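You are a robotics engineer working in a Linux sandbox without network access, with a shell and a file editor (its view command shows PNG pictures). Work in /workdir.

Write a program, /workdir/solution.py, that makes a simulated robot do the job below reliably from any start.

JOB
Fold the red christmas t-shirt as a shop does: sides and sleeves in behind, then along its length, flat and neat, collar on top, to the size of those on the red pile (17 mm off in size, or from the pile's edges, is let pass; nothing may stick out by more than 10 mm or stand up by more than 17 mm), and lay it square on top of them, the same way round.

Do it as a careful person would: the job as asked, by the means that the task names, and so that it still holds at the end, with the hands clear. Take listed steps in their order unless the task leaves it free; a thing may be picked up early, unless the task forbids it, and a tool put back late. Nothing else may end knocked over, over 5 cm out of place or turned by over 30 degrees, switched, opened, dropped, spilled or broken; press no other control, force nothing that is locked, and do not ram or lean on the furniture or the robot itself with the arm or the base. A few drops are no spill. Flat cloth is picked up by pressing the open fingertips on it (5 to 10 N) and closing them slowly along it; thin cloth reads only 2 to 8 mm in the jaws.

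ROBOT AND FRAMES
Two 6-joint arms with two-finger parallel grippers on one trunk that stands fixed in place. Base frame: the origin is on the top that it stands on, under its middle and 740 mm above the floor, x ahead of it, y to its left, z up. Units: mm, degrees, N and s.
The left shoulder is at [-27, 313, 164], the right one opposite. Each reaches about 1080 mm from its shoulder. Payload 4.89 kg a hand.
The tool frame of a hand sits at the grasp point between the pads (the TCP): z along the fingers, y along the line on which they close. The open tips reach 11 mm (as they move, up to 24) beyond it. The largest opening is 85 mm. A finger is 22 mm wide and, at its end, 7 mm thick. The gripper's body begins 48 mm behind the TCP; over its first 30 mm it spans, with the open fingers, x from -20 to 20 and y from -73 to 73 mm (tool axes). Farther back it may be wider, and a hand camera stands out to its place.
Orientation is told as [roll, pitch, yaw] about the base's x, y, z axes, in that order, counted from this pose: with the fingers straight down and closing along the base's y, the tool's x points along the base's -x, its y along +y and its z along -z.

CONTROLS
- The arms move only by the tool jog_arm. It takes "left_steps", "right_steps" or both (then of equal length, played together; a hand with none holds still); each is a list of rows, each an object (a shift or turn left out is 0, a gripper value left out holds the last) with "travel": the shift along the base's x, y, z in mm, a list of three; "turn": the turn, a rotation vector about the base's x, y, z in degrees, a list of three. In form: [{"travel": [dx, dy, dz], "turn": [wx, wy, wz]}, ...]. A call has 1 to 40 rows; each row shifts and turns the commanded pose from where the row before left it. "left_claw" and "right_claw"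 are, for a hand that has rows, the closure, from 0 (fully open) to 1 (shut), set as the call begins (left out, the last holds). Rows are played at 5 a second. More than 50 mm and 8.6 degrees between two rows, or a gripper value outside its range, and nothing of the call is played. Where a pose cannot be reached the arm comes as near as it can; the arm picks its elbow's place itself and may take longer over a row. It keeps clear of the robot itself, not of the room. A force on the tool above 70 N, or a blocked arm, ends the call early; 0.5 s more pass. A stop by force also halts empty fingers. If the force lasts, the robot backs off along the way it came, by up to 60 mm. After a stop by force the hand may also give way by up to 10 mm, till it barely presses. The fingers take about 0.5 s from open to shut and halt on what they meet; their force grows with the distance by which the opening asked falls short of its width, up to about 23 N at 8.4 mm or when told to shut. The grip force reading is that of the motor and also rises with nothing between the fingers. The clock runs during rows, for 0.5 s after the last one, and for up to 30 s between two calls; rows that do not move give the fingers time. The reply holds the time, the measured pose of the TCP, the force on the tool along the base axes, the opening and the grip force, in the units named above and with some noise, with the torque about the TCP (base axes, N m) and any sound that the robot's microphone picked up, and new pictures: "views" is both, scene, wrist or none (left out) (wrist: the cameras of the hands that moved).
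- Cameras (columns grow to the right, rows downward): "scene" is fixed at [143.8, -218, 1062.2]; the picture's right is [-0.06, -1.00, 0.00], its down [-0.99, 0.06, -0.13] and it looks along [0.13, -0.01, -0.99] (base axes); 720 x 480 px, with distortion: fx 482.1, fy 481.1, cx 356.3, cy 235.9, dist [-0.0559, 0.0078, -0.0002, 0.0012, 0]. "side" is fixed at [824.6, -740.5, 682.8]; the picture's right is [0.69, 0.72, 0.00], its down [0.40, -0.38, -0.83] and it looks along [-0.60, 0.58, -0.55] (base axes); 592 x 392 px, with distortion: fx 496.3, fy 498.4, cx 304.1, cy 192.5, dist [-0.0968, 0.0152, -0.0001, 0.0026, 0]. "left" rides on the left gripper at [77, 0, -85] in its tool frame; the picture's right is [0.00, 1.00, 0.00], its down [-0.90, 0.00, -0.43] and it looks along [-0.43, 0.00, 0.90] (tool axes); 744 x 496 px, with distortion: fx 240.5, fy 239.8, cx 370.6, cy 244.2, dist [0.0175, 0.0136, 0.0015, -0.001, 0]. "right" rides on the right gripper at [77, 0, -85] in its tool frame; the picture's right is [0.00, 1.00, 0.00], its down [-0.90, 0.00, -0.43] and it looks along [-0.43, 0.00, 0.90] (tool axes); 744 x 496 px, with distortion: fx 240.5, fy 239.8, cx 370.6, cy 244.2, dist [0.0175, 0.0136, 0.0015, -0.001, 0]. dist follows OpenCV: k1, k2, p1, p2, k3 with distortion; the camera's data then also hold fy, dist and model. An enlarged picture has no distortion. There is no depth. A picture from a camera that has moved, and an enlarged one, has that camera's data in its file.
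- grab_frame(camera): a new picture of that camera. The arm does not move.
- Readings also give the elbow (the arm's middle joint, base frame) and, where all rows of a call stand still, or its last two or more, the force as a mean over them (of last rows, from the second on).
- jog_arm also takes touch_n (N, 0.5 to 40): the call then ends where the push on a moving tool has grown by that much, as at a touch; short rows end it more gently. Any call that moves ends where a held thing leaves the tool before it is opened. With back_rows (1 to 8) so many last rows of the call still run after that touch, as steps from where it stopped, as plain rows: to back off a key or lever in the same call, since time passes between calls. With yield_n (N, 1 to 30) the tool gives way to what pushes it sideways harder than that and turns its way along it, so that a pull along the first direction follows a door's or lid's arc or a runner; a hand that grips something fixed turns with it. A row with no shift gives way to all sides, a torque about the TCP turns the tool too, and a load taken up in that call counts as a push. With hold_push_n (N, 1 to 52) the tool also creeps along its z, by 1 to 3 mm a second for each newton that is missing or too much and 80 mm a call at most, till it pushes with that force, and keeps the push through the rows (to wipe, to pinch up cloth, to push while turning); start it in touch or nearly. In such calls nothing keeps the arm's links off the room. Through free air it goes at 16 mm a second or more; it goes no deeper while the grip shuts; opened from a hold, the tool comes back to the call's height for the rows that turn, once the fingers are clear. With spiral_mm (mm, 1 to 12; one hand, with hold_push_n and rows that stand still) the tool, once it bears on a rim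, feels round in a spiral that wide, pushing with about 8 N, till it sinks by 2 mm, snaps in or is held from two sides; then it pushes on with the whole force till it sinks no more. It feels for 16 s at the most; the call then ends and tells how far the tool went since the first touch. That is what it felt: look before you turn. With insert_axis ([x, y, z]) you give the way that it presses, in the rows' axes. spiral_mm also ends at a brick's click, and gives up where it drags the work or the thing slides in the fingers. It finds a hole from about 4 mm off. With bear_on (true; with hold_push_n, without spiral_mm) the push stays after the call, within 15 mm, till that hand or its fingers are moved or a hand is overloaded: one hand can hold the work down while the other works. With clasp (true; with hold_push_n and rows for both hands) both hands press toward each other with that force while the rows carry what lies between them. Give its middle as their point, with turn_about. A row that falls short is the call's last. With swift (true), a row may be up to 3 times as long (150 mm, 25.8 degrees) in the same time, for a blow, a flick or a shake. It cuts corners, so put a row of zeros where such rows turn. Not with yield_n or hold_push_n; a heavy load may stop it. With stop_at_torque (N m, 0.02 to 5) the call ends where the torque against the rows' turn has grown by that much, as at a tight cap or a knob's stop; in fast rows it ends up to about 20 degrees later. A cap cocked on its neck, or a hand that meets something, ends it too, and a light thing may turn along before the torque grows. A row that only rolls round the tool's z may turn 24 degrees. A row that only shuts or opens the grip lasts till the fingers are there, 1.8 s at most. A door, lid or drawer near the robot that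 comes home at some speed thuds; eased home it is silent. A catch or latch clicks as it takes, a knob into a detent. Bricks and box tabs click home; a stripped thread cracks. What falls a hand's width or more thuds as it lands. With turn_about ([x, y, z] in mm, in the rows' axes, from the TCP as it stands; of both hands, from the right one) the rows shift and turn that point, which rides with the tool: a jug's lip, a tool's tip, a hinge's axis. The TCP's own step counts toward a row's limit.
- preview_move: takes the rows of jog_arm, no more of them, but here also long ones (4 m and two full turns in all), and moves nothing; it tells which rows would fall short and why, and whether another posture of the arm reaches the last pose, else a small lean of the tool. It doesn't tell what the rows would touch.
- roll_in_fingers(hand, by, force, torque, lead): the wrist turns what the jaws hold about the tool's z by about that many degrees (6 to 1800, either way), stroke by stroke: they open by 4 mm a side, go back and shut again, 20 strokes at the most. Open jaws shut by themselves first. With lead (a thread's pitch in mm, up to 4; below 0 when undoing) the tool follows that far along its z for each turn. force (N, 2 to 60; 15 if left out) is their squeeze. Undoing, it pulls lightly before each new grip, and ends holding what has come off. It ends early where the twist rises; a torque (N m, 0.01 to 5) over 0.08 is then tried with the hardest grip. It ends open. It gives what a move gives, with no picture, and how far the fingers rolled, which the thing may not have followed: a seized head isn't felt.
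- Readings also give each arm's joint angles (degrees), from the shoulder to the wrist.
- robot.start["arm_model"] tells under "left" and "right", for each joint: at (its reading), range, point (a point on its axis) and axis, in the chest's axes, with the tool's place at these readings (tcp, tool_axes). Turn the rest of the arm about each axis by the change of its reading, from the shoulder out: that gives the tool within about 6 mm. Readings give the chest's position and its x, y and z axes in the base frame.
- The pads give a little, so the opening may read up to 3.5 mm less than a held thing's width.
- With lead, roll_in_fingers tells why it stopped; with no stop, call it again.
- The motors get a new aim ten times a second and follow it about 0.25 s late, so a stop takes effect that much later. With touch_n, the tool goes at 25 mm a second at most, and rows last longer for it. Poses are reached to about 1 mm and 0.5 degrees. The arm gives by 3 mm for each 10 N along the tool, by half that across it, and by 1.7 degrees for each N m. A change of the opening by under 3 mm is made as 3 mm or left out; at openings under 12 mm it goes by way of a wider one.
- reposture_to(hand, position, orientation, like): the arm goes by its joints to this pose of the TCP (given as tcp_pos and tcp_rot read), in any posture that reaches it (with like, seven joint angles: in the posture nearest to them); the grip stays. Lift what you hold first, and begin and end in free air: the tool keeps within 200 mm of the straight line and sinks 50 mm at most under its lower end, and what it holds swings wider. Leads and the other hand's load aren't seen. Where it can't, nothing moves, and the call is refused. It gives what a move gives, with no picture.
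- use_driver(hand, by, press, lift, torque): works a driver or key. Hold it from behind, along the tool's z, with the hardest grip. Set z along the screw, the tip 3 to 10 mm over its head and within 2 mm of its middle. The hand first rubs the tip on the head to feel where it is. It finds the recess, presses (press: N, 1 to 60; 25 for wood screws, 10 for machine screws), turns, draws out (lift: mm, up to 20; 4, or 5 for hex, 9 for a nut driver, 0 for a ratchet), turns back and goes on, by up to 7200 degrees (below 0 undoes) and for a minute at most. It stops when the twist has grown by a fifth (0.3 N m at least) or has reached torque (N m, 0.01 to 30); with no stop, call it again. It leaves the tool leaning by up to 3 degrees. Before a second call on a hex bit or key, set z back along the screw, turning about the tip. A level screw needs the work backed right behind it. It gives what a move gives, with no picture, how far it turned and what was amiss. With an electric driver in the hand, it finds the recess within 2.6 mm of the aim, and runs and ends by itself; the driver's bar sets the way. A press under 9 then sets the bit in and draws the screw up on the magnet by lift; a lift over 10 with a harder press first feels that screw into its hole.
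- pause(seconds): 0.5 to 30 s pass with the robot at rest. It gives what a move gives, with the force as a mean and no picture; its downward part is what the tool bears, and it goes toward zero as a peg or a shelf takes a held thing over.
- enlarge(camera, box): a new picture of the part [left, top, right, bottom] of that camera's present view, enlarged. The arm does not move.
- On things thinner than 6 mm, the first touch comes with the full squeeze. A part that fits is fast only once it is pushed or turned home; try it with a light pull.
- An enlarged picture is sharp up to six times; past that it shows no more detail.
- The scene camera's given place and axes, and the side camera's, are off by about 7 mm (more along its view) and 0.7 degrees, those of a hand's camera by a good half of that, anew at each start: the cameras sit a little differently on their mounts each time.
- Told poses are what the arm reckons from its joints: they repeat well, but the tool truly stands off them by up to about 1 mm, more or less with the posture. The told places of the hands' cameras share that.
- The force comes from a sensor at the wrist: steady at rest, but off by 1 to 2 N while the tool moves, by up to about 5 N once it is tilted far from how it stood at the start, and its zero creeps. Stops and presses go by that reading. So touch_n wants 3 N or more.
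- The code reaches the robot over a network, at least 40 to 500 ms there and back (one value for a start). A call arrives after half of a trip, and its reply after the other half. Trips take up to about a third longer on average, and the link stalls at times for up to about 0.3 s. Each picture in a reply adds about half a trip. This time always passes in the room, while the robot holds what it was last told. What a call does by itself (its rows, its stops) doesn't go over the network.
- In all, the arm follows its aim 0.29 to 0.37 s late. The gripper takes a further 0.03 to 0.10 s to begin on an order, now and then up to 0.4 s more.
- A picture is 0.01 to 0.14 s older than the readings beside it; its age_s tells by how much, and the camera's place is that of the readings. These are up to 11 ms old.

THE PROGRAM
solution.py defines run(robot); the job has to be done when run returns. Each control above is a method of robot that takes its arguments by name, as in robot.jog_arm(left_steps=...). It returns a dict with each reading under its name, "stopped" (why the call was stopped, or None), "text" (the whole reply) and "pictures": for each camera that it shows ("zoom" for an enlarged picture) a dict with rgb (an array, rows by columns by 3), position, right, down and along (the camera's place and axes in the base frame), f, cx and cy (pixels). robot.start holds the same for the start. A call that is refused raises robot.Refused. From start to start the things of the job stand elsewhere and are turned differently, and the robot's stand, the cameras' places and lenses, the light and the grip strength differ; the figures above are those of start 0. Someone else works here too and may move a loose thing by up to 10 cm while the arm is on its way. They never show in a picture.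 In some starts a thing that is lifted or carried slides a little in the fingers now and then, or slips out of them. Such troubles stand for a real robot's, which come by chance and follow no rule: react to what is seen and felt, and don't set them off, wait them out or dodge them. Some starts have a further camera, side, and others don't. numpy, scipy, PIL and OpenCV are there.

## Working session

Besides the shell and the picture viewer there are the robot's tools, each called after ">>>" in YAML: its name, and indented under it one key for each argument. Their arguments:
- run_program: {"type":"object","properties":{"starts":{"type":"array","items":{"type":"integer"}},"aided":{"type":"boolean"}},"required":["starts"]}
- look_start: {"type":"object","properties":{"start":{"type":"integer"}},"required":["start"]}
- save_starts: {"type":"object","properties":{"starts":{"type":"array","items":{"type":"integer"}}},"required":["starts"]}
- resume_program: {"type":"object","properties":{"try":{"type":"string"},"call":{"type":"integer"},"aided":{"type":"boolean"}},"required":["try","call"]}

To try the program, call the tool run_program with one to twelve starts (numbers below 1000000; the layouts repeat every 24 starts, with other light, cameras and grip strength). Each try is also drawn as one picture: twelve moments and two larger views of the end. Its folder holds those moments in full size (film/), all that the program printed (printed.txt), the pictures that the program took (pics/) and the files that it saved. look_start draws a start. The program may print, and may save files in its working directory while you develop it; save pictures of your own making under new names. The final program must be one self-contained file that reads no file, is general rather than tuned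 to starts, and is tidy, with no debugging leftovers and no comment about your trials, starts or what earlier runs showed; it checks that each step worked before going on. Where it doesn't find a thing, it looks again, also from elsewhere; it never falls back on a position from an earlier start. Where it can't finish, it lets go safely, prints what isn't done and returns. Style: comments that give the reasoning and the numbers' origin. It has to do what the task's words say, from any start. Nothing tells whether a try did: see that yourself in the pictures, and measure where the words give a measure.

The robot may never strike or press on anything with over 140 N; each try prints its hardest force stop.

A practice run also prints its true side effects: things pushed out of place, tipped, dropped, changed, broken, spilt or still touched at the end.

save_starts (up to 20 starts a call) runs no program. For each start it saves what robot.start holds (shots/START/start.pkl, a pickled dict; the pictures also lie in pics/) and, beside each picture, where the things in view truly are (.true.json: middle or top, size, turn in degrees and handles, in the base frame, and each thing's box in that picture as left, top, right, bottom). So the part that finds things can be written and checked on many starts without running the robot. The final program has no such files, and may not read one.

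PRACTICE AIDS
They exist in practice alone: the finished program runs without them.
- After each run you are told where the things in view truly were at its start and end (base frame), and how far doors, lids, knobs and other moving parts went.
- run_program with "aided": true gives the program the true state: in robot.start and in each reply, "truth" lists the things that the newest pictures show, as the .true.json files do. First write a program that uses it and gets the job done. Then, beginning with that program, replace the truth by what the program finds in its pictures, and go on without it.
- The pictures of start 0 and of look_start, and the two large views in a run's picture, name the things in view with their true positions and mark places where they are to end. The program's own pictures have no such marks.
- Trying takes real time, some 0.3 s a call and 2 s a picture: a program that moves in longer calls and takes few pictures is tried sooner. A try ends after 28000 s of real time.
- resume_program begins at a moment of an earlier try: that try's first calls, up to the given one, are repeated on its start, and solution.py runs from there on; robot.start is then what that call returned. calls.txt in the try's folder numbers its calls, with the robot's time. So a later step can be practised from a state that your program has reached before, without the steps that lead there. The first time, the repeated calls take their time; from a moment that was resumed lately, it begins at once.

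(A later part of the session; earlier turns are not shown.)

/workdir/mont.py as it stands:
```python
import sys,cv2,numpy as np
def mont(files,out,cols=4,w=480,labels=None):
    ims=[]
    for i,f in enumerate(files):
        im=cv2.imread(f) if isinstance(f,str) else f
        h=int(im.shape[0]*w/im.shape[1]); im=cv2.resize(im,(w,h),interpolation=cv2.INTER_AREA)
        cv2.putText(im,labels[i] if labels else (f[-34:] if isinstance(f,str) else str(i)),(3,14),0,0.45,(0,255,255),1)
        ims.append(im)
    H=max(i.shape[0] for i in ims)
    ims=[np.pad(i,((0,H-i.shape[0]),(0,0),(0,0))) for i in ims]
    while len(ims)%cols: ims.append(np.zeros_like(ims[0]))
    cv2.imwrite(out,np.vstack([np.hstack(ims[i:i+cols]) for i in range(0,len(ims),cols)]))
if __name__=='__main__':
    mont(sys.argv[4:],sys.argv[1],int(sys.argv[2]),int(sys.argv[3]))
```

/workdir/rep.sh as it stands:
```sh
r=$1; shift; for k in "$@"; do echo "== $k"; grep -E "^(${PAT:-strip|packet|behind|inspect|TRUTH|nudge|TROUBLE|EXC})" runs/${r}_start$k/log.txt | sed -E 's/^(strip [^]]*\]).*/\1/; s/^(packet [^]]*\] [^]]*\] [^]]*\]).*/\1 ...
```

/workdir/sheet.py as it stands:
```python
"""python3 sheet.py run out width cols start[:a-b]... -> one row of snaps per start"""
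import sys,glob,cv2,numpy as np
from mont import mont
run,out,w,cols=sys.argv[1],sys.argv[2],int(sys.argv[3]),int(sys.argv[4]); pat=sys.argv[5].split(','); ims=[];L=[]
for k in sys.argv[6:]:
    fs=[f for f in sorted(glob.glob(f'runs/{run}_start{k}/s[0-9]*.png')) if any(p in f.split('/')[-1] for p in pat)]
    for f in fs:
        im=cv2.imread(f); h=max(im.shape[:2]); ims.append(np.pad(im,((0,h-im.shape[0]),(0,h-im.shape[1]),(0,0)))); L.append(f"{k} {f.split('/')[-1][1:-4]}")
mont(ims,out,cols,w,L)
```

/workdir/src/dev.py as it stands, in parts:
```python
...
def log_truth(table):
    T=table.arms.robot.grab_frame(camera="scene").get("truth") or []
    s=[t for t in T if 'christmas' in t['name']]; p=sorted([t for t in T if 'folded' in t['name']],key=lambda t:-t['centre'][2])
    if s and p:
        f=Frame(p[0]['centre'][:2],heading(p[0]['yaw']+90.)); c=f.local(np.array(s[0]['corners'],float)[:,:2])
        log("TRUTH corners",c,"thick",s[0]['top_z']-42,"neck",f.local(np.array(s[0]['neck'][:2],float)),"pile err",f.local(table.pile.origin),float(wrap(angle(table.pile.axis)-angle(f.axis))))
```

>>> run_program:
  starts: [96,99,100,102,117,101,104,106,109,110,112,119]
  aided: true

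```text
start 96: the program ran to its end; ended at 666 s after 434 calls; force stops 1, the hardest at 70 N; side effects: xmas tee is still touched; picture: runs/030_start96/film.png
truly, at the start (base frame, mm): red christmas t-shirt middle [228.0, -137.0, 26.0], its own corners (two of the hem, then the upper outer ends) [[211.0, -130.0, 1.0], [241.0, -189.0, 1.0], [260.0, -227.0, 5.0], [167.0, -60.0, 1.0]], the middle of its top edge [221.0, -252.0, 1.0], 24% lying open
truly, at the end (base frame, mm): red christmas t-shirt middle [310.0, -162.0, -3.0], its own corners (two of the hem, then the upper outer ends) [[428.0, 85.0, 2.0], [122.0, 19.0, 7.0], [104.0, -313.0, 11.0], [451.0, -222.0, -113.0]], the middle of its top edge [349.0, -355.0, 2.0], 91% lying open; folded red t-shirt middle [121.0, 214.0, 10.0], turned 114.0 degrees; folded red t-shirt middle [127.0, 219.0, 31.0], turned 116.0 degrees
Starting over: the shirt does not lie square on the pile

start 99: the program ran to its end; ended at 453 s after 302 calls; force stops 0; side effects: none; picture: runs/030_start99/film.png
truly, at the start (base frame, mm): red christmas t-shirt middle [191.0, -65.0, 26.0], its own corners (two of the hem, then the upper outer ends) [[175.0, -55.0, 1.0], [197.0, -118.0, 1.0], [212.0, -157.0, 5.0], [140.0, 20.0, 1.0]], the middle of its top edge [170.0, -178.0, 1.0], 24% lying open
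truly, at the end (base frame, mm): red christmas t-shirt middle [164.0, 208.0, 54.0], its own corners (two of the hem, then the upper outer ends) [[86.0, 131.0, 52.0], [76.0, 195.0, 52.0], [88.0, 251.0, 51.0], [152.0, 172.0, 52.0]], the middle of its top edge [64.0, 152.0, 44.0], 27% lying open
The shirt lies folded and square on the pile.

start 100: the program ran to its end; ended at 660 s after 417 calls; force stops 0; side effects: none; picture: runs/030_start100/film.png
truly, at the start (base frame, mm): red christmas t-shirt middle [137.0, -179.0, 26.0], its own corners (two of the hem, then the upper outer ends) [[121.0, -167.0, 1.0], [138.0, -232.0, 1.0], [149.0, -273.0, 5.0], [94.0, -90.0, 1.0]], the middle of its top edge [105.0, -289.0, 1.0], 24% lying open; folded red t-shirt middle [217.0, 195.0, 31.0], turned 62.0 degrees; folded red t-shirt middle [208.0, 191.0, 10.0], turned 59.0 degrees
truly, at the end (base frame, mm): red christmas t-shirt middle [208.0, -240.0, 21.0], its own corners (two of the hem, then the upper outer ends) [[238.0, -319.0, 2.0], [245.0, -257.0, 1.0], [178.0, -34.0, 5.0], [236.0, -277.0, 6.0]], the middle of its top edge [229.0, -199.0, 2.0], 25% lying open; folded red t-shirt middle [217.0, 195.0, 31.0], turned 62.0 degrees; folded red t-shirt middle [208.0, 191.0, 10.0], turned 59.0 degrees
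Trying again: the fingers caught only one half of the packet
Trying again: the fingers caught only one half of the packet
Starting over: the packet is not of the pile's size

start 102: the program ran to its end; ended at 667 s after 425 calls; force stops 0; side effects: xmas tee is still touched; picture: runs/030_start102/film.png
truly, at the start (base frame, mm): red christmas t-shirt middle [217.0, 20.0, 26.0], its own corners (two of the hem, then the upper outer ends) [[199.0, 26.0, 1.0], [234.0, -31.0, 1.0], [256.0, -66.0, 5.0], [149.0, 92.0, 1.0]], the middle of its top edge [219.0, -95.0, 1.0], 24% lying open; folded red t-shirt middle [308.0, 364.0, 31.0], turned 91.0 degrees; folded red t-shirt middle [298.0, 361.0, 10.0], turned 88.0 degrees
truly, at the end (base frame, mm): red christmas t-shirt middle [354.0, -130.0, 12.0], its own corners (two of the hem, then the upper outer ends) [[342.0, -233.0, 11.0], [407.0, -211.0, 19.0], [424.0, -166.0, 6.0], [324.0, -190.0, 9.0]], the middle of its top edge [371.0, -247.0, 3.0], 27% lying open
Starting over: the shirt does not lie square on the pile

start 117: the program ran to its end; ended at 443 s after 266 calls; force stops 0; side effects: none; picture: runs/030_start117/film.png
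truly, at the start (base frame, mm): red christmas t-shirt middle [193.0, -69.0, 26.0], its own corners (two of the hem, then the upper outer ends) [[177.0, -59.0, 1.0], [198.0, -122.0, 1.0], [212.0, -162.0, 5.0], [144.0, 17.0, 1.0]], the middle of its top edge [170.0, -181.0, 1.0], 24% lying open; folded red t-shirt middle [282.0, 212.0, 31.0], turned 102.0 degrees; folded red t-shirt middle [272.0, 200.0, 10.0], turned 99.0 degrees
truly, at the end (base frame, mm): red christmas t-shirt middle [296.0, 220.0, 53.0], its own corners (two of the hem, then the upper outer ends) [[209.0, 175.0, 56.0], [190.0, 237.0, 51.0], [253.0, 271.0, 53.0], [258.0, 215.0, 46.0]], the middle of its top edge [199.0, 196.0, 49.0], 27% lying open; folded red t-shirt middle [282.0, 212.0, 31.0], turned 102.0 degrees
The shirt lies folded and square on the pile.

start 101: the program ran to its end; ended at 574 s after 312 calls; force stops 0; side effects: none; picture: runs/030_start101/film.png
truly, at the start (base frame, mm): red christmas t-shirt middle [250.0, 126.0, 26.0], its own corners (two of the hem, then the upper outer ends) [[265.0, 114.0, 1.0], [252.0, 180.0, 1.0], [244.0, 221.0, 5.0], [288.0, 35.0, 1.0]], the middle of its top edge [289.0, 235.0, 1.0], 24% lying open; folded red t-shirt middle [209.0, -223.0, 31.0], turned -64.0 degrees
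truly, at the end (base frame, mm): red christmas t-shirt middle [198.0, -226.0, 55.0], its own corners (two of the hem, then the upper outer ends) [[273.0, -172.0, 54.0], [280.0, -213.0, 51.0], [221.0, -244.0, 59.0], [232.0, -172.0, 57.0]], the middle of its top edge [295.0, -193.0, 44.0], 25% lying open; folded red t-shirt middle [209.0, -223.0, 31.0], turned -64.0 degrees
The shirt lies folded and square on the pile.

start 104: the program ran to its end; ended at 661 s after 418 calls; force stops 0; side effects: none; picture: runs/030_start104/film.png
truly, at the start (base frame, mm): red christmas t-shirt middle [227.0, 110.0, 26.0], its own corners (two of the hem, then the upper outer ends) [[243.0, 100.0, 1.0], [221.0, 163.0, 1.0], [206.0, 202.0, 5.0], [278.0, 25.0, 1.0]], the middle of its top edge [248.0, 223.0, 1.0], 24% lying open
truly, at the end (base frame, mm): red christmas t-shirt middle [376.0, 161.0, 9.0], its own corners (two of the hem, then the upper outer ends) [[334.0, -52.0, 14.0], [285.0, -45.0, 19.0], [334.0, 297.0, 26.0], [459.0, 281.0, 23.0]], the middle of its top edge [398.0, 352.0, 2.0], 48% lying open; folded red t-shirt middle [155.0, -209.0, 10.0], turned -98.0 degrees; folded red t-shirt middle [145.0, -207.0, 31.0], turned -95.0 degrees
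Starting over: the shirt does not lie square on the pile

start 106: the program ran to its end; ended at 666 s after 379 calls; force stops 0; side effects: xmas tee is still touched; picture: runs/030_start106/film.png
truly, at the start (base frame, mm): red christmas t-shirt middle [186.0, 91.0, 26.0], its own corners (two of the hem, then the upper outer ends) [[204.0, 85.0, 1.0], [167.0, 141.0, 1.0], [144.0, 176.0, 5.0], [255.0, 21.0, 1.0]], the middle of its top edge [180.0, 206.0, 1.0], 24% lying open
truly, at the end (base frame, mm): red christmas t-shirt middle [353.0, 183.0, 4.0], its own corners (two of the hem, then the upper outer ends) [[170.0, -25.0, 12.0], [482.0, -44.0, 1.0], [599.0, 272.0, 6.0], [148.0, 296.0, 1.0]], the middle of its top edge [376.0, 375.0, 2.0], 96% lying open; folded red t-shirt middle [125.0, -200.0, 10.0], turned -66.0 degrees; folded red t-shirt middle [119.0, -204.0, 31.0], turned -63.0 degrees
Starting over: the packet is not of the pile's size
Trying again: the fingers did not catch the cloth

start 109: the program ran to its end; ended at 472 s after 314 calls; force stops 0; side effects: none; picture: runs/030_start109/film.png
truly, at the start (base frame, mm): red christmas t-shirt middle [123.0, 162.0, 26.0], its own corners (two of the hem, then the upper outer ends) [[139.0, 152.0, 1.0], [116.0, 215.0, 1.0], [101.0, 254.0, 5.0], [175.0, 78.0, 1.0]], the middle of its top edge [143.0, 275.0, 1.0], 24% lying open; folded red t-shirt middle [176.0, -175.0, 31.0], turned -72.0 degrees
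truly, at the end (base frame, mm): red christmas t-shirt middle [156.0, -172.0, 55.0], its own corners (two of the hem, then the upper outer ends) [[236.0, -117.0, 50.0], [233.0, -166.0, 52.0], [173.0, -159.0, 70.0], [160.0, -119.0, 60.0]], the middle of its top edge [251.0, -166.0, 44.0], 26% lying open
The shirt lies folded and square on the pile.

start 110: the program ran to its end; ended at 663 s after 361 calls; force stops 0; side effects: xmas tee is still touched; picture: runs/030_start110/film.png
truly, at the start (base frame, mm): red christmas t-shirt middle [238.0, 142.0, 26.0], its own corners (two of the hem, then the upper outer ends) [[257.0, 142.0, 1.0], [204.0, 183.0, 1.0], [170.0, 208.0, 5.0], [327.0, 99.0, 1.0]], the middle of its top edge [194.0, 248.0, 1.0], 24% lying open
truly, at the end (base frame, mm): red christmas t-shirt middle [360.0, 104.0, 8.0], its own corners (two of the hem, then the upper outer ends) [[348.0, -124.0, 12.0], [291.0, -113.0, 16.0], [337.0, 254.0, 14.0], [424.0, 200.0, 24.0]], the middle of its top edge [387.0, 301.0, 2.0], 52% lying open; folded red t-shirt middle [261.0, -261.0, 10.0], turned -76.0 degrees; folded red t-shirt middle [252.0, -272.0, 31.0], turned -74.0 degrees
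Starting over: the shirt does not lie square on the pile

start 112: the program ran to its end; ended at 661 s after 421 calls; force stops 0; side effects: xmas tee is still touched; picture: runs/030_start112/film.png
truly, at the start (base frame, mm): red christmas t-shirt middle [257.0, 42.0, 26.0], its own corners (two of the hem, then the upper outer ends) [[276.0, 43.0, 1.0], [222.0, 82.0, 1.0], [187.0, 106.0, 5.0], [347.0, 2.0, 1.0]], the middle of its top edge [210.0, 147.0, 1.0], 24% lying open; folded red t-shirt middle [267.0, -276.0, 31.0], turned -99.0 degrees; folded red t-shirt middle [277.0, -279.0, 10.0], turned -101.0 degrees
truly, at the end (base frame, mm): red christmas t-shirt middle [266.0, 53.0, 11.0], its own corners (two of the hem, then the upper outer ends) [[349.0, -126.0, 10.0], [181.0, -104.0, 11.0], [425.0, 73.0, 1.0], [320.0, 176.0, 6.0]], the middle of its top edge [220.0, 232.0, 4.0], 44% lying open; folded red t-shirt middle [267.0, -276.0, 31.0], turned -99.0 degrees; folded red t-shirt middle [277.0, -279.0, 10.0], turned -101.0 degrees
Starting over: the shirt does not lie square on the pile

start 119: the program ran to its end; ended at 669 s after 405 calls; force stops 0; side effects: xmas tee is still touched; picture: runs/030_start119/film.png
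truly, at the start (base frame, mm): red christmas t-shirt middle [208.0, 193.0, 26.0], its own corners (two of the hem, then the upper outer ends) [[224.0, 184.0, 1.0], [199.0, 246.0, 1.0], [183.0, 285.0, 5.0], [262.0, 110.0, 1.0]], the middle of its top edge [225.0, 307.0, 1.0], 24% lying open; folded red t-shirt middle [264.0, -119.0, 31.0], turned -109.0 degrees; folded red t-shirt middle [273.0, -117.0, 10.0], turned -111.0 degrees
truly, at the end (base frame, mm): red christmas t-shirt middle [449.0, 173.0, 12.0], its own corners (two of the hem, then the upper outer ends) [[498.0, 260.0, 8.0], [418.0, 254.0, 19.0], [440.0, 216.0, 5.0], [510.0, 198.0, 7.0]], the middle of its top edge [451.0, 284.0, 2.0], 27% lying open; folded red t-shirt middle [273.0, -117.0, 10.0], turned -111.0 degrees; folded red t-shirt middle [264.0, -119.0, 31.0], turned -109.0 degrees
Starting over: the sides are not folded to the pile's width
```

```bash
cd /workdir && PAT="strip|packet|behind|aside|drag|inspect|TRUTH|TROUBLE|EXC|RESULT" sh rep.sh 030 96 99 100 102 117 101 | sed 's/TRUTH corners/   /; s/, /,/g'
```

```text
== 96
strip [185.5,448.8]
packet [189.5,223.8] [-93.8,92.6] 0.86 [-91.1,87.6]
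behind [7.6,8] [7.1,7.6] 58
aside -27.7 -17.1
inspect [12.4,9.9,9.2,5.3] [[-14.1,-80.3]] 12.3
    [[-103,-94],[73,-117],[85,89],[-87,112]] thick 41.0 neck [4.6,80.1]
drag [0,24.7] [0,40.6]
inspect [13,3.7,9.5,5.5] [[-13.5,-61.4]] 1.54
    [[-102,-87],[72,-114],[88,94],[-87,112]] thick 33.0 neck [1.3,93.9]
drag [0,43.6] [0,17.9]
inspect [12.7,2,10.1,9.6] [[-12.9,-57.1]] 0.95
    [[-102,-86],[71,-114],[88,93],[-87,111]] thick 33.0 neck [1.3,96.2]
drag [0,-80] [0,0]
inspect [12.6,3.7,10.1,9.5] [[-13.8,-59]] 1.75
    [[-102,-88],[71,-114],[88,93],[-87,111]] thick 32.0 neck [1.3,96.2]
RESULT 1.75
drag [0,-93] [0,0]
inspect [12.4,4.4,10.1,9.6] [[-13.4,-60.6]] 1.43
    [[-103,-90],[72,-114],[88,93],[-87,111]] thick 31.0 neck [2.2,95.7]
drag [0,-82] [0,0]
inspect [11.8,5.1,10.2,9.7] [[-13.1,-62]] 1.13
    [[-102,-92],[71,-115],[88,93],[-87,111]] thick 32.0 neck [2.6,94.4]
== 99
strip [182.7,444.6]
packet [183.3,225.7] [-88.3,88.3] 0.89 [-89.8,89.5]
packet [183.8,226.3] [-87.1,90.7] 1.0 [-89,90.5]
behind [8.8,8.3] [7.5,7.5] 58
aside -14.9 0.0
inspect [3,8.5,8.9,-6.7] [[-3.9,-75.7]] 7.7
    [[-90,-110],[91,-114],[81,89],[-87,95]] thick 39.0 neck [-4.3,81.9]
drag [0,29.3] [0,35.1]
inspect [3.5,4.5,9,2.6] [[-5.3,-60.7]] -4.5
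    [[-91,-103],[91,-109],[83,89],[-89,97]] thick 34.0 neck [-3.7,98.4]
drag [0,44.3] [0,17.1]
inspect [4.2,-0.4,9.2,7.8] [[-5.3,-51.1]] 0.39
    [[-92,-98],[91,-106],[82,92],[-90,97]] thick 34.0 neck [-3.2,103.8]
drag [0,-80] [0,0]
inspect [3.5,2.3,7.7,6.7] [[-7.7,-55]] -2.3
    [[-92,-99],[90,-108],[84,88],[-90,97]] thick 34.0 neck [-3.2,103.8]
RESULT -2.3
drag [0,-93] [0,0]
inspect [2.9,3.5,8.1,5.9] [[-7.8,-56.2]] -3.5
    [[-92,-103],[88,-110],[84,87],[-90,97]] thick 33.0 neck [-2.8,102.4]
drag [0,-82] [0,0]
inspect [3.7,3.8,7,4.4] [[-7.5,-56.7]] -3.8
    [[-92,-103],[88,-110],[85,87],[-90,97]] thick 33.0 neck [-3.3,101.5]
== 100
strip [189.1,422.9]
packet [180.4,247] [-76.1,25.9] 0.39 [-77,90.7]
behind [6.2,5.9] [3.1,5.9] 66
TROUBLE the fingers caught only one half of the packet ['
packet [185.6,227.5] [-90.9,41] 0.49 [-73.1,101]
packet [192.3,235.8] [-92.3,43.4] 0.39 [-118.9,55.2]
behind [7,3.9] [7,3.9] 70
TROUBLE the fingers caught only one half of the packet ['
packet [188.2,218.7] [-88.7,46.8] 0.49 [-118.8,54]
packet [196.7,221.5] [-92.2,49.1] 0.51 [-111.8,56.9]
TROUBLE the packet is not of the pile's size ['attempt:19
== 102
strip [189.8,444.4]
packet [187.2,239.6] [-92.6,93.6] 0.88 [-94,92.1]
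packet [187.9,238.2] [-93.3,93.4] 1.0 [-93.4,92.6]
behind [6.8,6.8] [6.5,6.5] 65
aside -2.0 0.0
inspect [13.7,19.5,2.4,-3.3] [[-9.4,-74.4]] 6.4
    [[82,-130],[83,68],[-85,73],[-95,-120]] thick 42.0 neck [4,83]
drag [0,30.6] [0,33.5]
inspect [13.6,13.5,2.5,11.9] [[-9,-51.3]] 0.14
    [[82,-123],[82,87],[-82,88],[-94,-110]] thick 34.0 neck [5,89]
drag [0,-80] [0,0]
inspect [12.2,13.5,2.6,11.5] [[-9.3,-54.2]] 0.02
    [[82,-124],[82,86],[-82,88],[-93,-110]] thick 33.0 neck [5,89]
RESULT 0.02
drag [0,-93] [0,0]
inspect [12.2,14.9,3.6,10.4] [[-8,-53.7]] 1.44
    [[82,-125],[82,86],[-82,88],[-93,-111]] thick 33.0 neck [5,89]
drag [0,-82] [0,0]
inspect [12.1,15,2.6,10] [[-9.1,-56.4]] 1.5
    [[82,-126],[82,85],[-82,87],[-93,-111]] thick 33.0 neck [5,89]
strip [183.1,450.2]
packet [189.2,231.3] [-94.1,92.8] 0.98 [-87.9,90]
== 117
strip [185.2,444.6]
packet [193.2,225.6] [-94.8,95.8] 0.86 [-88.5,95.2]
packet [190.5,226.3] [-95.2,95.3] 0.9 [-89.2,94.5]
behind [7.2,7.6] [6.4,7.2] 58
aside -0.44 0.0
inspect [3,14,10.1,-6.2] [[-4.7,-81.6]] 13.6
    [[-89,-119],[96,-116],[92,90],[-84,88]] thick 40.0 neck [5.5,69.4]
drag [0,23.4] [0,42.1]
inspect [3.7,3.6,9.7,0.2] [[-4.4,-56.6]] -3.6
    [[-89,-110],[99,-109],[93,91],[-84,90]] thick 32.0 neck [1.6,84.5]
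drag [0,-80] [0,0]
inspect [3.8,5.3,10,-0.2] [[-3.2,-56.5]] -3.5
    [[-88,-111],[99,-109],[93,91],[-84,90]] thick 31.0 neck [1.6,84.5]
RESULT -3.5
drag [0,-93] [0,0]
inspect [3.3,6.6,10,-0.2] [[-3.8,-59.2]] -3.5
    [[-88,-111],[99,-110],[93,91],[-84,90]] thick 31.0 neck [1.6,84.5]
drag [0,-82] [0,0]
inspect [3.8,7.4,10.1,0.2] [[-5.1,-61.1]] -3.4
    [[-88,-112],[98,-110],[93,91],[-84,90]] thick 31.0 neck [1.6,84.5]
== 101
strip [183.8,446]
packet [189.4,229.1] [-91.2,93.3] 0.89 [-80,84.3]
behind [7.5,7.5] [7.2,7.2] 62
aside -14.9 0.0
inspect [3.7,20.5,-3.3,-2.1] [[-1.1,-95.8]] 27.8
    [[-97,-119],[73,-112],[80,72],[-81,71]] thick 47.0 neck [4.8,55.5]
drag [0,9.2] [0,59.1]
inspect [8.7,6.5,-3.2,-1.5] [[-3.9,-69.2]] 1.71
    [[-100,-102],[69,-106],[60,104],[-70,96]] thick 38.0 neck [8.1,85.1]
drag [0,35.8] [0,27.3]
inspect [16.9,3.3,-3.2,2.9] [[-7.7,-53.9]] 3.4
    [[-107,-87],[70,-98],[62,112],[-65,109]] thick 38.0 neck [9.8,90.9]
drag [-7.7,-68.9] [17.9,-0]
inspect [6,0.7,-3.8,1.1] [[3.4,-56.1]] -0.73
    [[-96,-92],[74,-99],[62,112],[-65,105]] thick 35.0 neck [10.3,91.8]
RESULT -0.73
drag [0,-93] [0,0]
inspect [4.5,3.1,-3.2,0.7] [[2.2,-58.3]] -3.1
    [[-96,-98],[73,-101],[62,112],[-65,105]] thick 34.0 neck [9.8,90.9]
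drag [0,-82] [0,0]
inspect [4.9,3,-3.2,0.8] [[1.8,-57.5]] -3.0
    [[-96,-98],[73,-101],[62,111],[-65,105]] thick 34.0 neck [10.7,90.4]
```

```bash
cd /workdir && PAT="strip|packet|behind|aside|drag|inspect|TRUTH|TROUBLE|EXC|RESULT" sh rep.sh 030 104 106 109 110 112 119 | sed 's/TRUTH corners/   /; s/, /,/g'; python3 - <<'E'
import glob,cv2,numpy as np
from mont import mont
ims=[];L=[]
for k in (96,99,102,117,101,104,109,110,112):
    f=sorted(glob.glob(f'runs/030_start{k}/s*_final.png')); z=sorted(glob.glob(f'runs/030_start{k}/s*_zfinal.png'))
    ims+= [cv2.imread(f[0]),cv2.imread(f[-3])]; L+=[f'{k} first',f'{k} last']
mont(ims,'v/m.png',6,300,L)
E
```

```text
== 104
strip [191.3,437.4]
packet [189.7,237.3] [-93.7,94.2] 1.0 [-94.7,94.6]
behind [8,6.8] [7.5,6] 66
aside -7.4 -23.8
inspect [4.1,21.1,11.1,-1.1] [[25.3,-64.5]] 13.3
    [[-67,-118],[92,-82],[78,98],[-95,62]] thick 43.0 neck [12.8,48.3]
drag [0,40.5] [0,21.6]
inspect [5.6,12.6,11.8,8.8] [[23.3,-52.1]] 11.3
    [[-67,-113],[91,-76],[75,114],[-97,71]] thick 42.0 neck [2.6,96.6]
drag [0,-80] [0,0]
inspect [4.8,13.6,12.1,8.6] [[22.4,-53.6]] 10.4
    [[-67,-115],[92,-78],[76,113],[-98,71]] thick 37.0 neck [-3.5,109.1]
RESULT 10.4
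drag [0,-93] [0,0]
inspect [5.2,14.7,12.1,7.4] [[22.4,-54.9]] 10.4
    [[-68,-115],[92,-80],[78,111],[-98,71]] thick 37.0 neck [-2.4,108.2]
drag [0,-82] [0,0]
inspect [4.8,14.6,11.2,7.7] [[22.4,-53.7]] 10.4
    [[-68,-115],[92,-81],[78,111],[-98,71]] thick 36.0 neck [-3.4,108.1]
== 106
strip [177.9,432.5]
packet [171.7,231.8] [-84.9,83.5] 1.0 [-84.7,77.8]
TROUBLE the packet is not of the pile's size ['attempt:19
TROUBLE the fingers did not catch the cloth ['lay_by_hem:
== 109
strip [181.3,438.2]
packet [189.6,228.8] [-89.1,90.6] 1.0 [-89.3,87.2]
packet [187.8,229.5] [-87.6,92.6] 1.0 [-86.8,89.7]
behind [9.1,7.7] [8,7.2] 66
aside -7.5 0.0
inspect [7.4,20.8,-2.2,-1.2] [[3.2,-95.1]] 27.1
    [[-95,-125],[77,-111],[74,63],[-92,70]] thick 43.0 neck [11.2,63.6]
drag [0,9.9] [0,58.3]
inspect [10.7,10.8,2.7,-1.4] [[2.2,-71.6]] 3.6
    [[-98,-113],[77,-107],[71,79],[-92,74]] thick 42.0 neck [15,68.7]
drag [0,33.4] [0,30.2]
inspect [13.6,5.2,3.1,-1.3] [[1.8,-61.6]] 0.07
    [[-99,-107],[78,-104],[69,85],[-78,91]] thick 43.0 neck [15.9,71.6]
drag [0,43.4] [0,18.2]
inspect [14.1,2.9,3.1,-1] [[1.3,-56.5]] 0.55
    [[-98,-106],[78,-101],[67,90],[-78,93]] thick 43.0 neck [14.9,75.1]
drag [0,-80] [0,0]
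inspect [12.1,6.2,3,-1.1] [[2.9,-58.7]] -1.38
    [[-99,-107],[79,-108],[67,89],[-78,93]] thick 37.0 neck [14.9,75.1]
RESULT -1.38
drag [0,-93] [0,0]
inspect [10.7,7.7,3,-1.1] [[3.5,-60.4]] -2.8
    [[-98,-108],[78,-110],[67,87],[-77,92]] thick 36.0 neck [14.6,74.1]
drag [0,-82] [0,0]
inspect [10.2,9.1,3.5,-1] [[4.4,-60.9]] -3.3
    [[-98,-108],[78,-112],[68,86],[-77,92]] thick 33.0 neck [14.6,74.1]
== 110
strip [183.5,448.4]
packet [186.5,226.4] [-89.4,92.3] 1.0 [-90.3,88.4]
behind [7.2,7.6] [6.8,7.2] 58
aside -16.9 0.0
inspect [6.7,25.3,3.3,-1.8] [[-9.4,-101.3]] 33.3
    [[-86,-129],[88,-124],[77,64],[-101,66]] thick 39.0 neck [-18.2,63.5]
drag [0,3.7] [0,65.8]
inspect [5.3,-5.9,4.1,14.8] [[-10.1,-44.3]] 5.9
    [[-90,-90],[87,-88],[81,112],[-101,106]] thick 34.0 neck [-16.1,118]
drag [-10.1,-59.3] [3.5,-15.7]
inspect [6,-6.5,3.6,9.2] [[-8.9,-53.4]] 6.5
    [[-90,-93],[87,-91],[81,112],[-101,105]] thick 33.0 neck [-16.2,113.9]
RESULT 6.5
drag [0,-93] [0,0]
inspect [5.7,-6,3.6,7.9] [[-8.6,-53.2]] 6.0
    [[-90,-93],[87,-91],[81,112],[-101,105]] thick 33.0 neck [-16.2,113.9]
drag [0,-82] [0,0]
inspect [5.9,-5.9,3.6,8.1] [[-7.7,-52.3]] 5.9
    [[-90,-94],[87,-91],[81,111],[-101,105]] thick 32.0 neck [-16.5,112.9]
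== 112
strip [191.4,438]
packet [190,229.7] [-94.6,93.4] 1.0 [-95.1,95.4]
behind [7.2,8.8] [6.7,8] 61
aside -40.5 0.0
inspect [19.3,4.4,2.1,-1.5] [[-0.6,-86.9]] 21.6
    [[82,-97],[81,71],[-84,82],[-104,-97]] thick 50.0 neck [7.9,59]
drag [0,18.1] [0,48.5]
inspect [20.1,-5.9,4.5,-1.4] [[0.3,-63.7]] 8.6
    [[81,-91],[92,77],[-88,87],[-106,-85]] thick 42.0 neck [13.7,86.2]
drag [0.3,-78.7] [15.4,0]
inspect [17.4,-3.8,7.7,-1.9] [[6.5,-66.4]] 9.1
    [[86,-91],[92,77],[-87,88],[-101,-85]] thick 40.0 neck [14.7,86.4]
drag [0,38.6] [0,23.8]
inspect [17.6,-6.2,6.6,-1.3] [[6.5,-53]] 6.2
    [[82,-90],[92,82],[-87,88],[-105,-77]] thick 43.0 neck [13.9,97.4]
drag [0,-80] [0,0]
inspect [17.7,-6.1,6.6,-1.6] [[5.1,-56.1]] 6.1
    [[82,-91],[91,81],[-87,89],[-105,-78]] thick 40.0 neck [14.1,96.4]
RESULT 6.1
drag [0,-93] [0,0]
inspect [18,-6.6,6.1,-1.6] [[3.9,-59.1]] 6.6
    [[82,-91],[92,80],[-87,89],[-105,-79]] thick 40.0 neck [14.3,95.4]
drag [0,-82] [0,0]
inspect [17.9,-6.3,5.7,-1.6] [[4.2,-56.9]] 6.3
    [[81,-91],[92,80],[-87,89],[-105,-79]] thick 39.0 neck [14.4,94.4]
== 119
strip [167.3,444]
TROUBLE the sides are not folded to the pile's width ['at
strip [187.4,433.3]
packet [193.6,225.7] [-96.3,85.6] 1.0 [-95.6,85.1]
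packet [190,229.9] [-94.8,89.4] 1.0 [-92.3,88.7]
```

View /workdir/v/m.png

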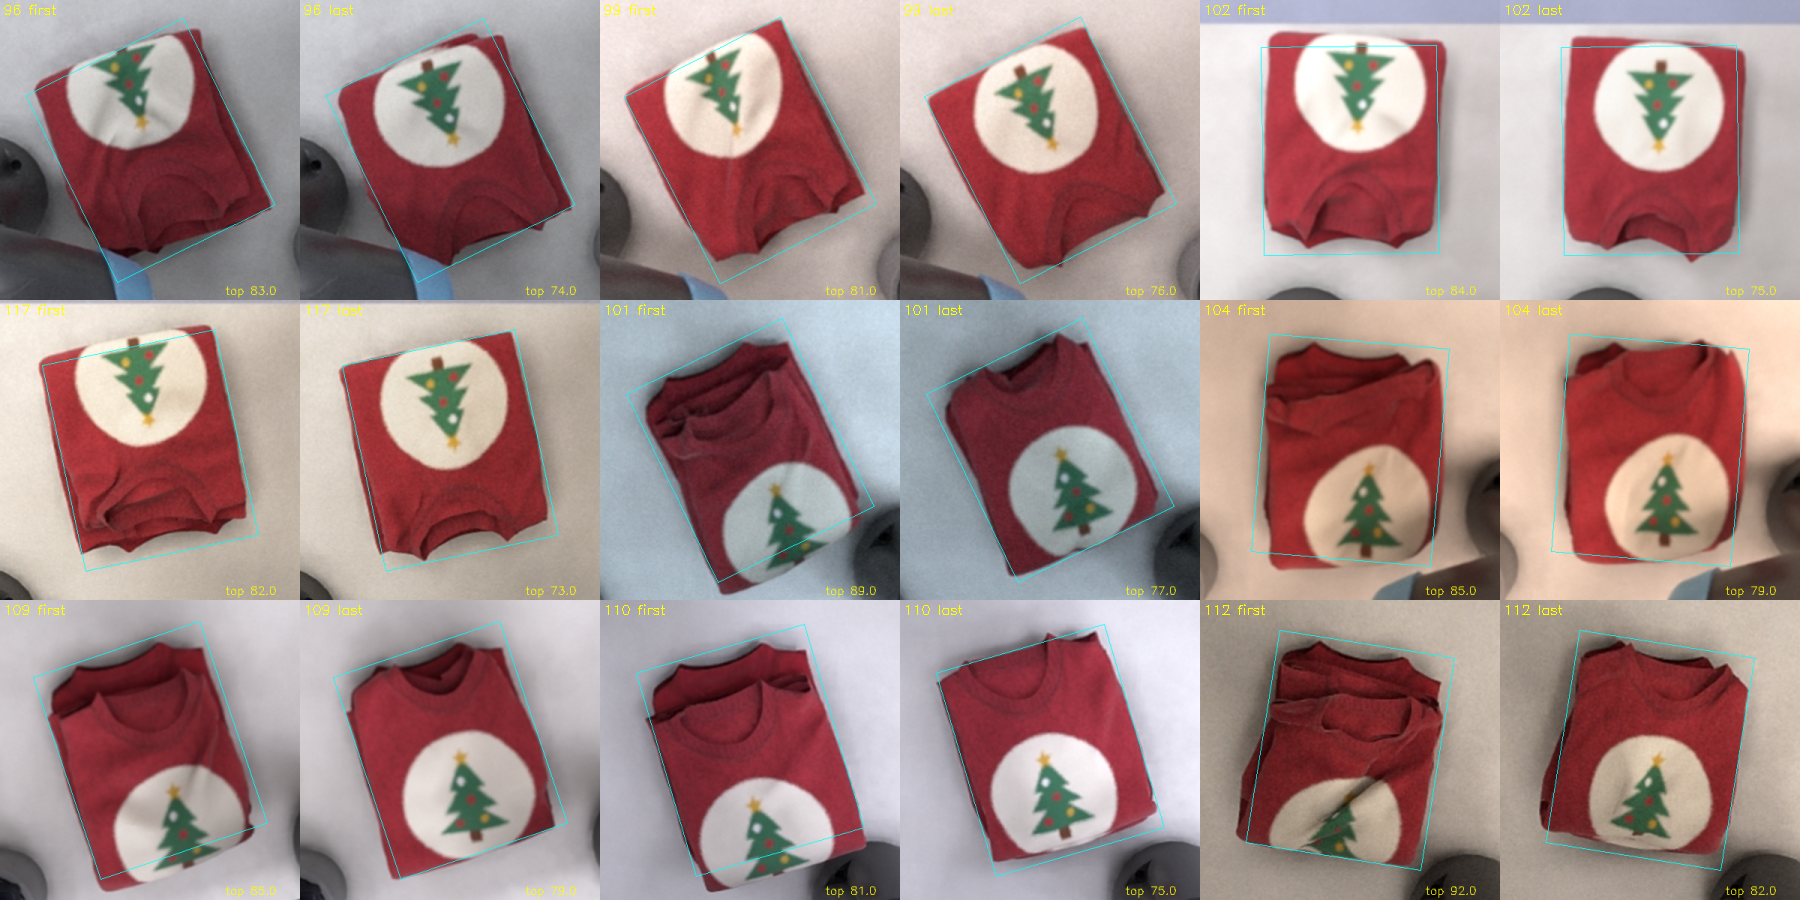

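```bash
cd /workdir && python3 sheet.py 030 v/m.png 300 6 zheld,zfinal 96 104 112 110 101 109; for k in 96 104 112 110 101 109; do echo $k $(grep -E "^ *carry " runs/030_start$k/log.txt | sed 's/, /,/g'); grep -E "lay/carry" runs/030_start$k/log.txt | head -3| sed 's/ F[^|]*//g' | cut -c1-120; done; python3 sheet.py 030 v/n.png 300 6 _strip,_packet,half,arc 100 106 119
```

```text
96 carry 19 14 63 [[1,-8],[0,-8]] [[-21,-24],[-16,-35]] [[-31,-24],[-23,-41]] [[-44,-14],[-38,-38]] [[-39,-5],[-29,-29]]
   lay/carry 347.2 | [339,159,244,-121,14,2]| [265,38,244,59,16,-3]
   lay/carry 350.6 | [266,338,239,-64,27,-8]| [329,208,239,116,34,2]
   lay/carry 354.5 | [70,273,74,-64,22,-33]| [133,143,74,116,39,-14]
104 carry 19 14 24 [[-10,-9],[8,-6]] [[-2,1],[-8,-30]] [[-3,1],[-12,-33]] [[-6,1],[-26,-38]] [[-7,1],[-30,-36]]
   lay/carry 377.0 | [254,-8,243,39,4,1]| [137,-102,243,39,-21,11]
   lay/carry 380.2 | [-6,-108,238,84,4,2]| [-4,-263,238,85,-27,10]
   lay/carry 383.8 | [172,-131,67,85,3,8]| [175,-286,74,85,-34,33]
112 carry 19 26 312 [[-17,-5],[13,-3]] [[-19,66],[-57,-31]] [[-28,64],[-44,20]] [[-19,44],[-31,19]] [[-14,29],[-19,15]]
   lay/carry 354.8 | [311,-47,238,-145,30,-5]| [187,-131,238,31,-24,29]
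   lay/carry 358.1 | [158,-141,233,-100,58,5]| [138,-295,233,26,-38,56]
   lay/carry 363.9 | [305,-206,66,-99,31,9]| [286,-359,65,81,18,16]
110 carry 19 14 104 [[-10,-8],[9,-8]] [[-21,60],[-33,77]] [[-15,48],[-18,65]] [[-14,34],[-11,50]] [[-11,23],[-7,37]]
   lay/carry 351.4 | [290,-56,240,45,16,29]| [203,-166,240,51,37,7]
   lay/carry 355.8 | [112,-220,235,102,40,35]| [142,-361,235,107,57,44]
   lay/carry 359.8 | [267,-192,67,106,19,17]| [296,-334,67,106,34,17]
101 carry 19 14 74 [[-12,-6],[13,-6]] [[-24,47],[-28,47]] [[-13,37],[-16,39]] [[-10,24],[-13,29]] [[-10,16],[-10,20]]
   lay/carry 436.4 | [279,-47,242,-125,12,25]| [207,-150,242,55,16,12]
   lay/carry 441.1 | [57,-205,237,-65,25,39]| [124,-317,237,116,35,43]
   lay/carry 445.1 | [204,-151,67,-64,10,16]| [271,-263,68,116,14,18]
109 carry 19 14 37 [[0,-6],[20,-7]] [[-2,-1],[-20,46]] [[-2,0],[-13,40]] [[-1,0],[-10,29]] [[-1,0],[-8,20]]
   lay/carry 346.2 | [249,-9,243,-125,-2,13]| [169,-122,243,55,19,8]
   lay/carry 349.9 | [25,-141,238,-71,-3,4]| [83,-272,238,109,41,36]
   lay/carry 353.4 | [175,-98,65,-71,0,1]| [234,-229,68,109,16,14]
```

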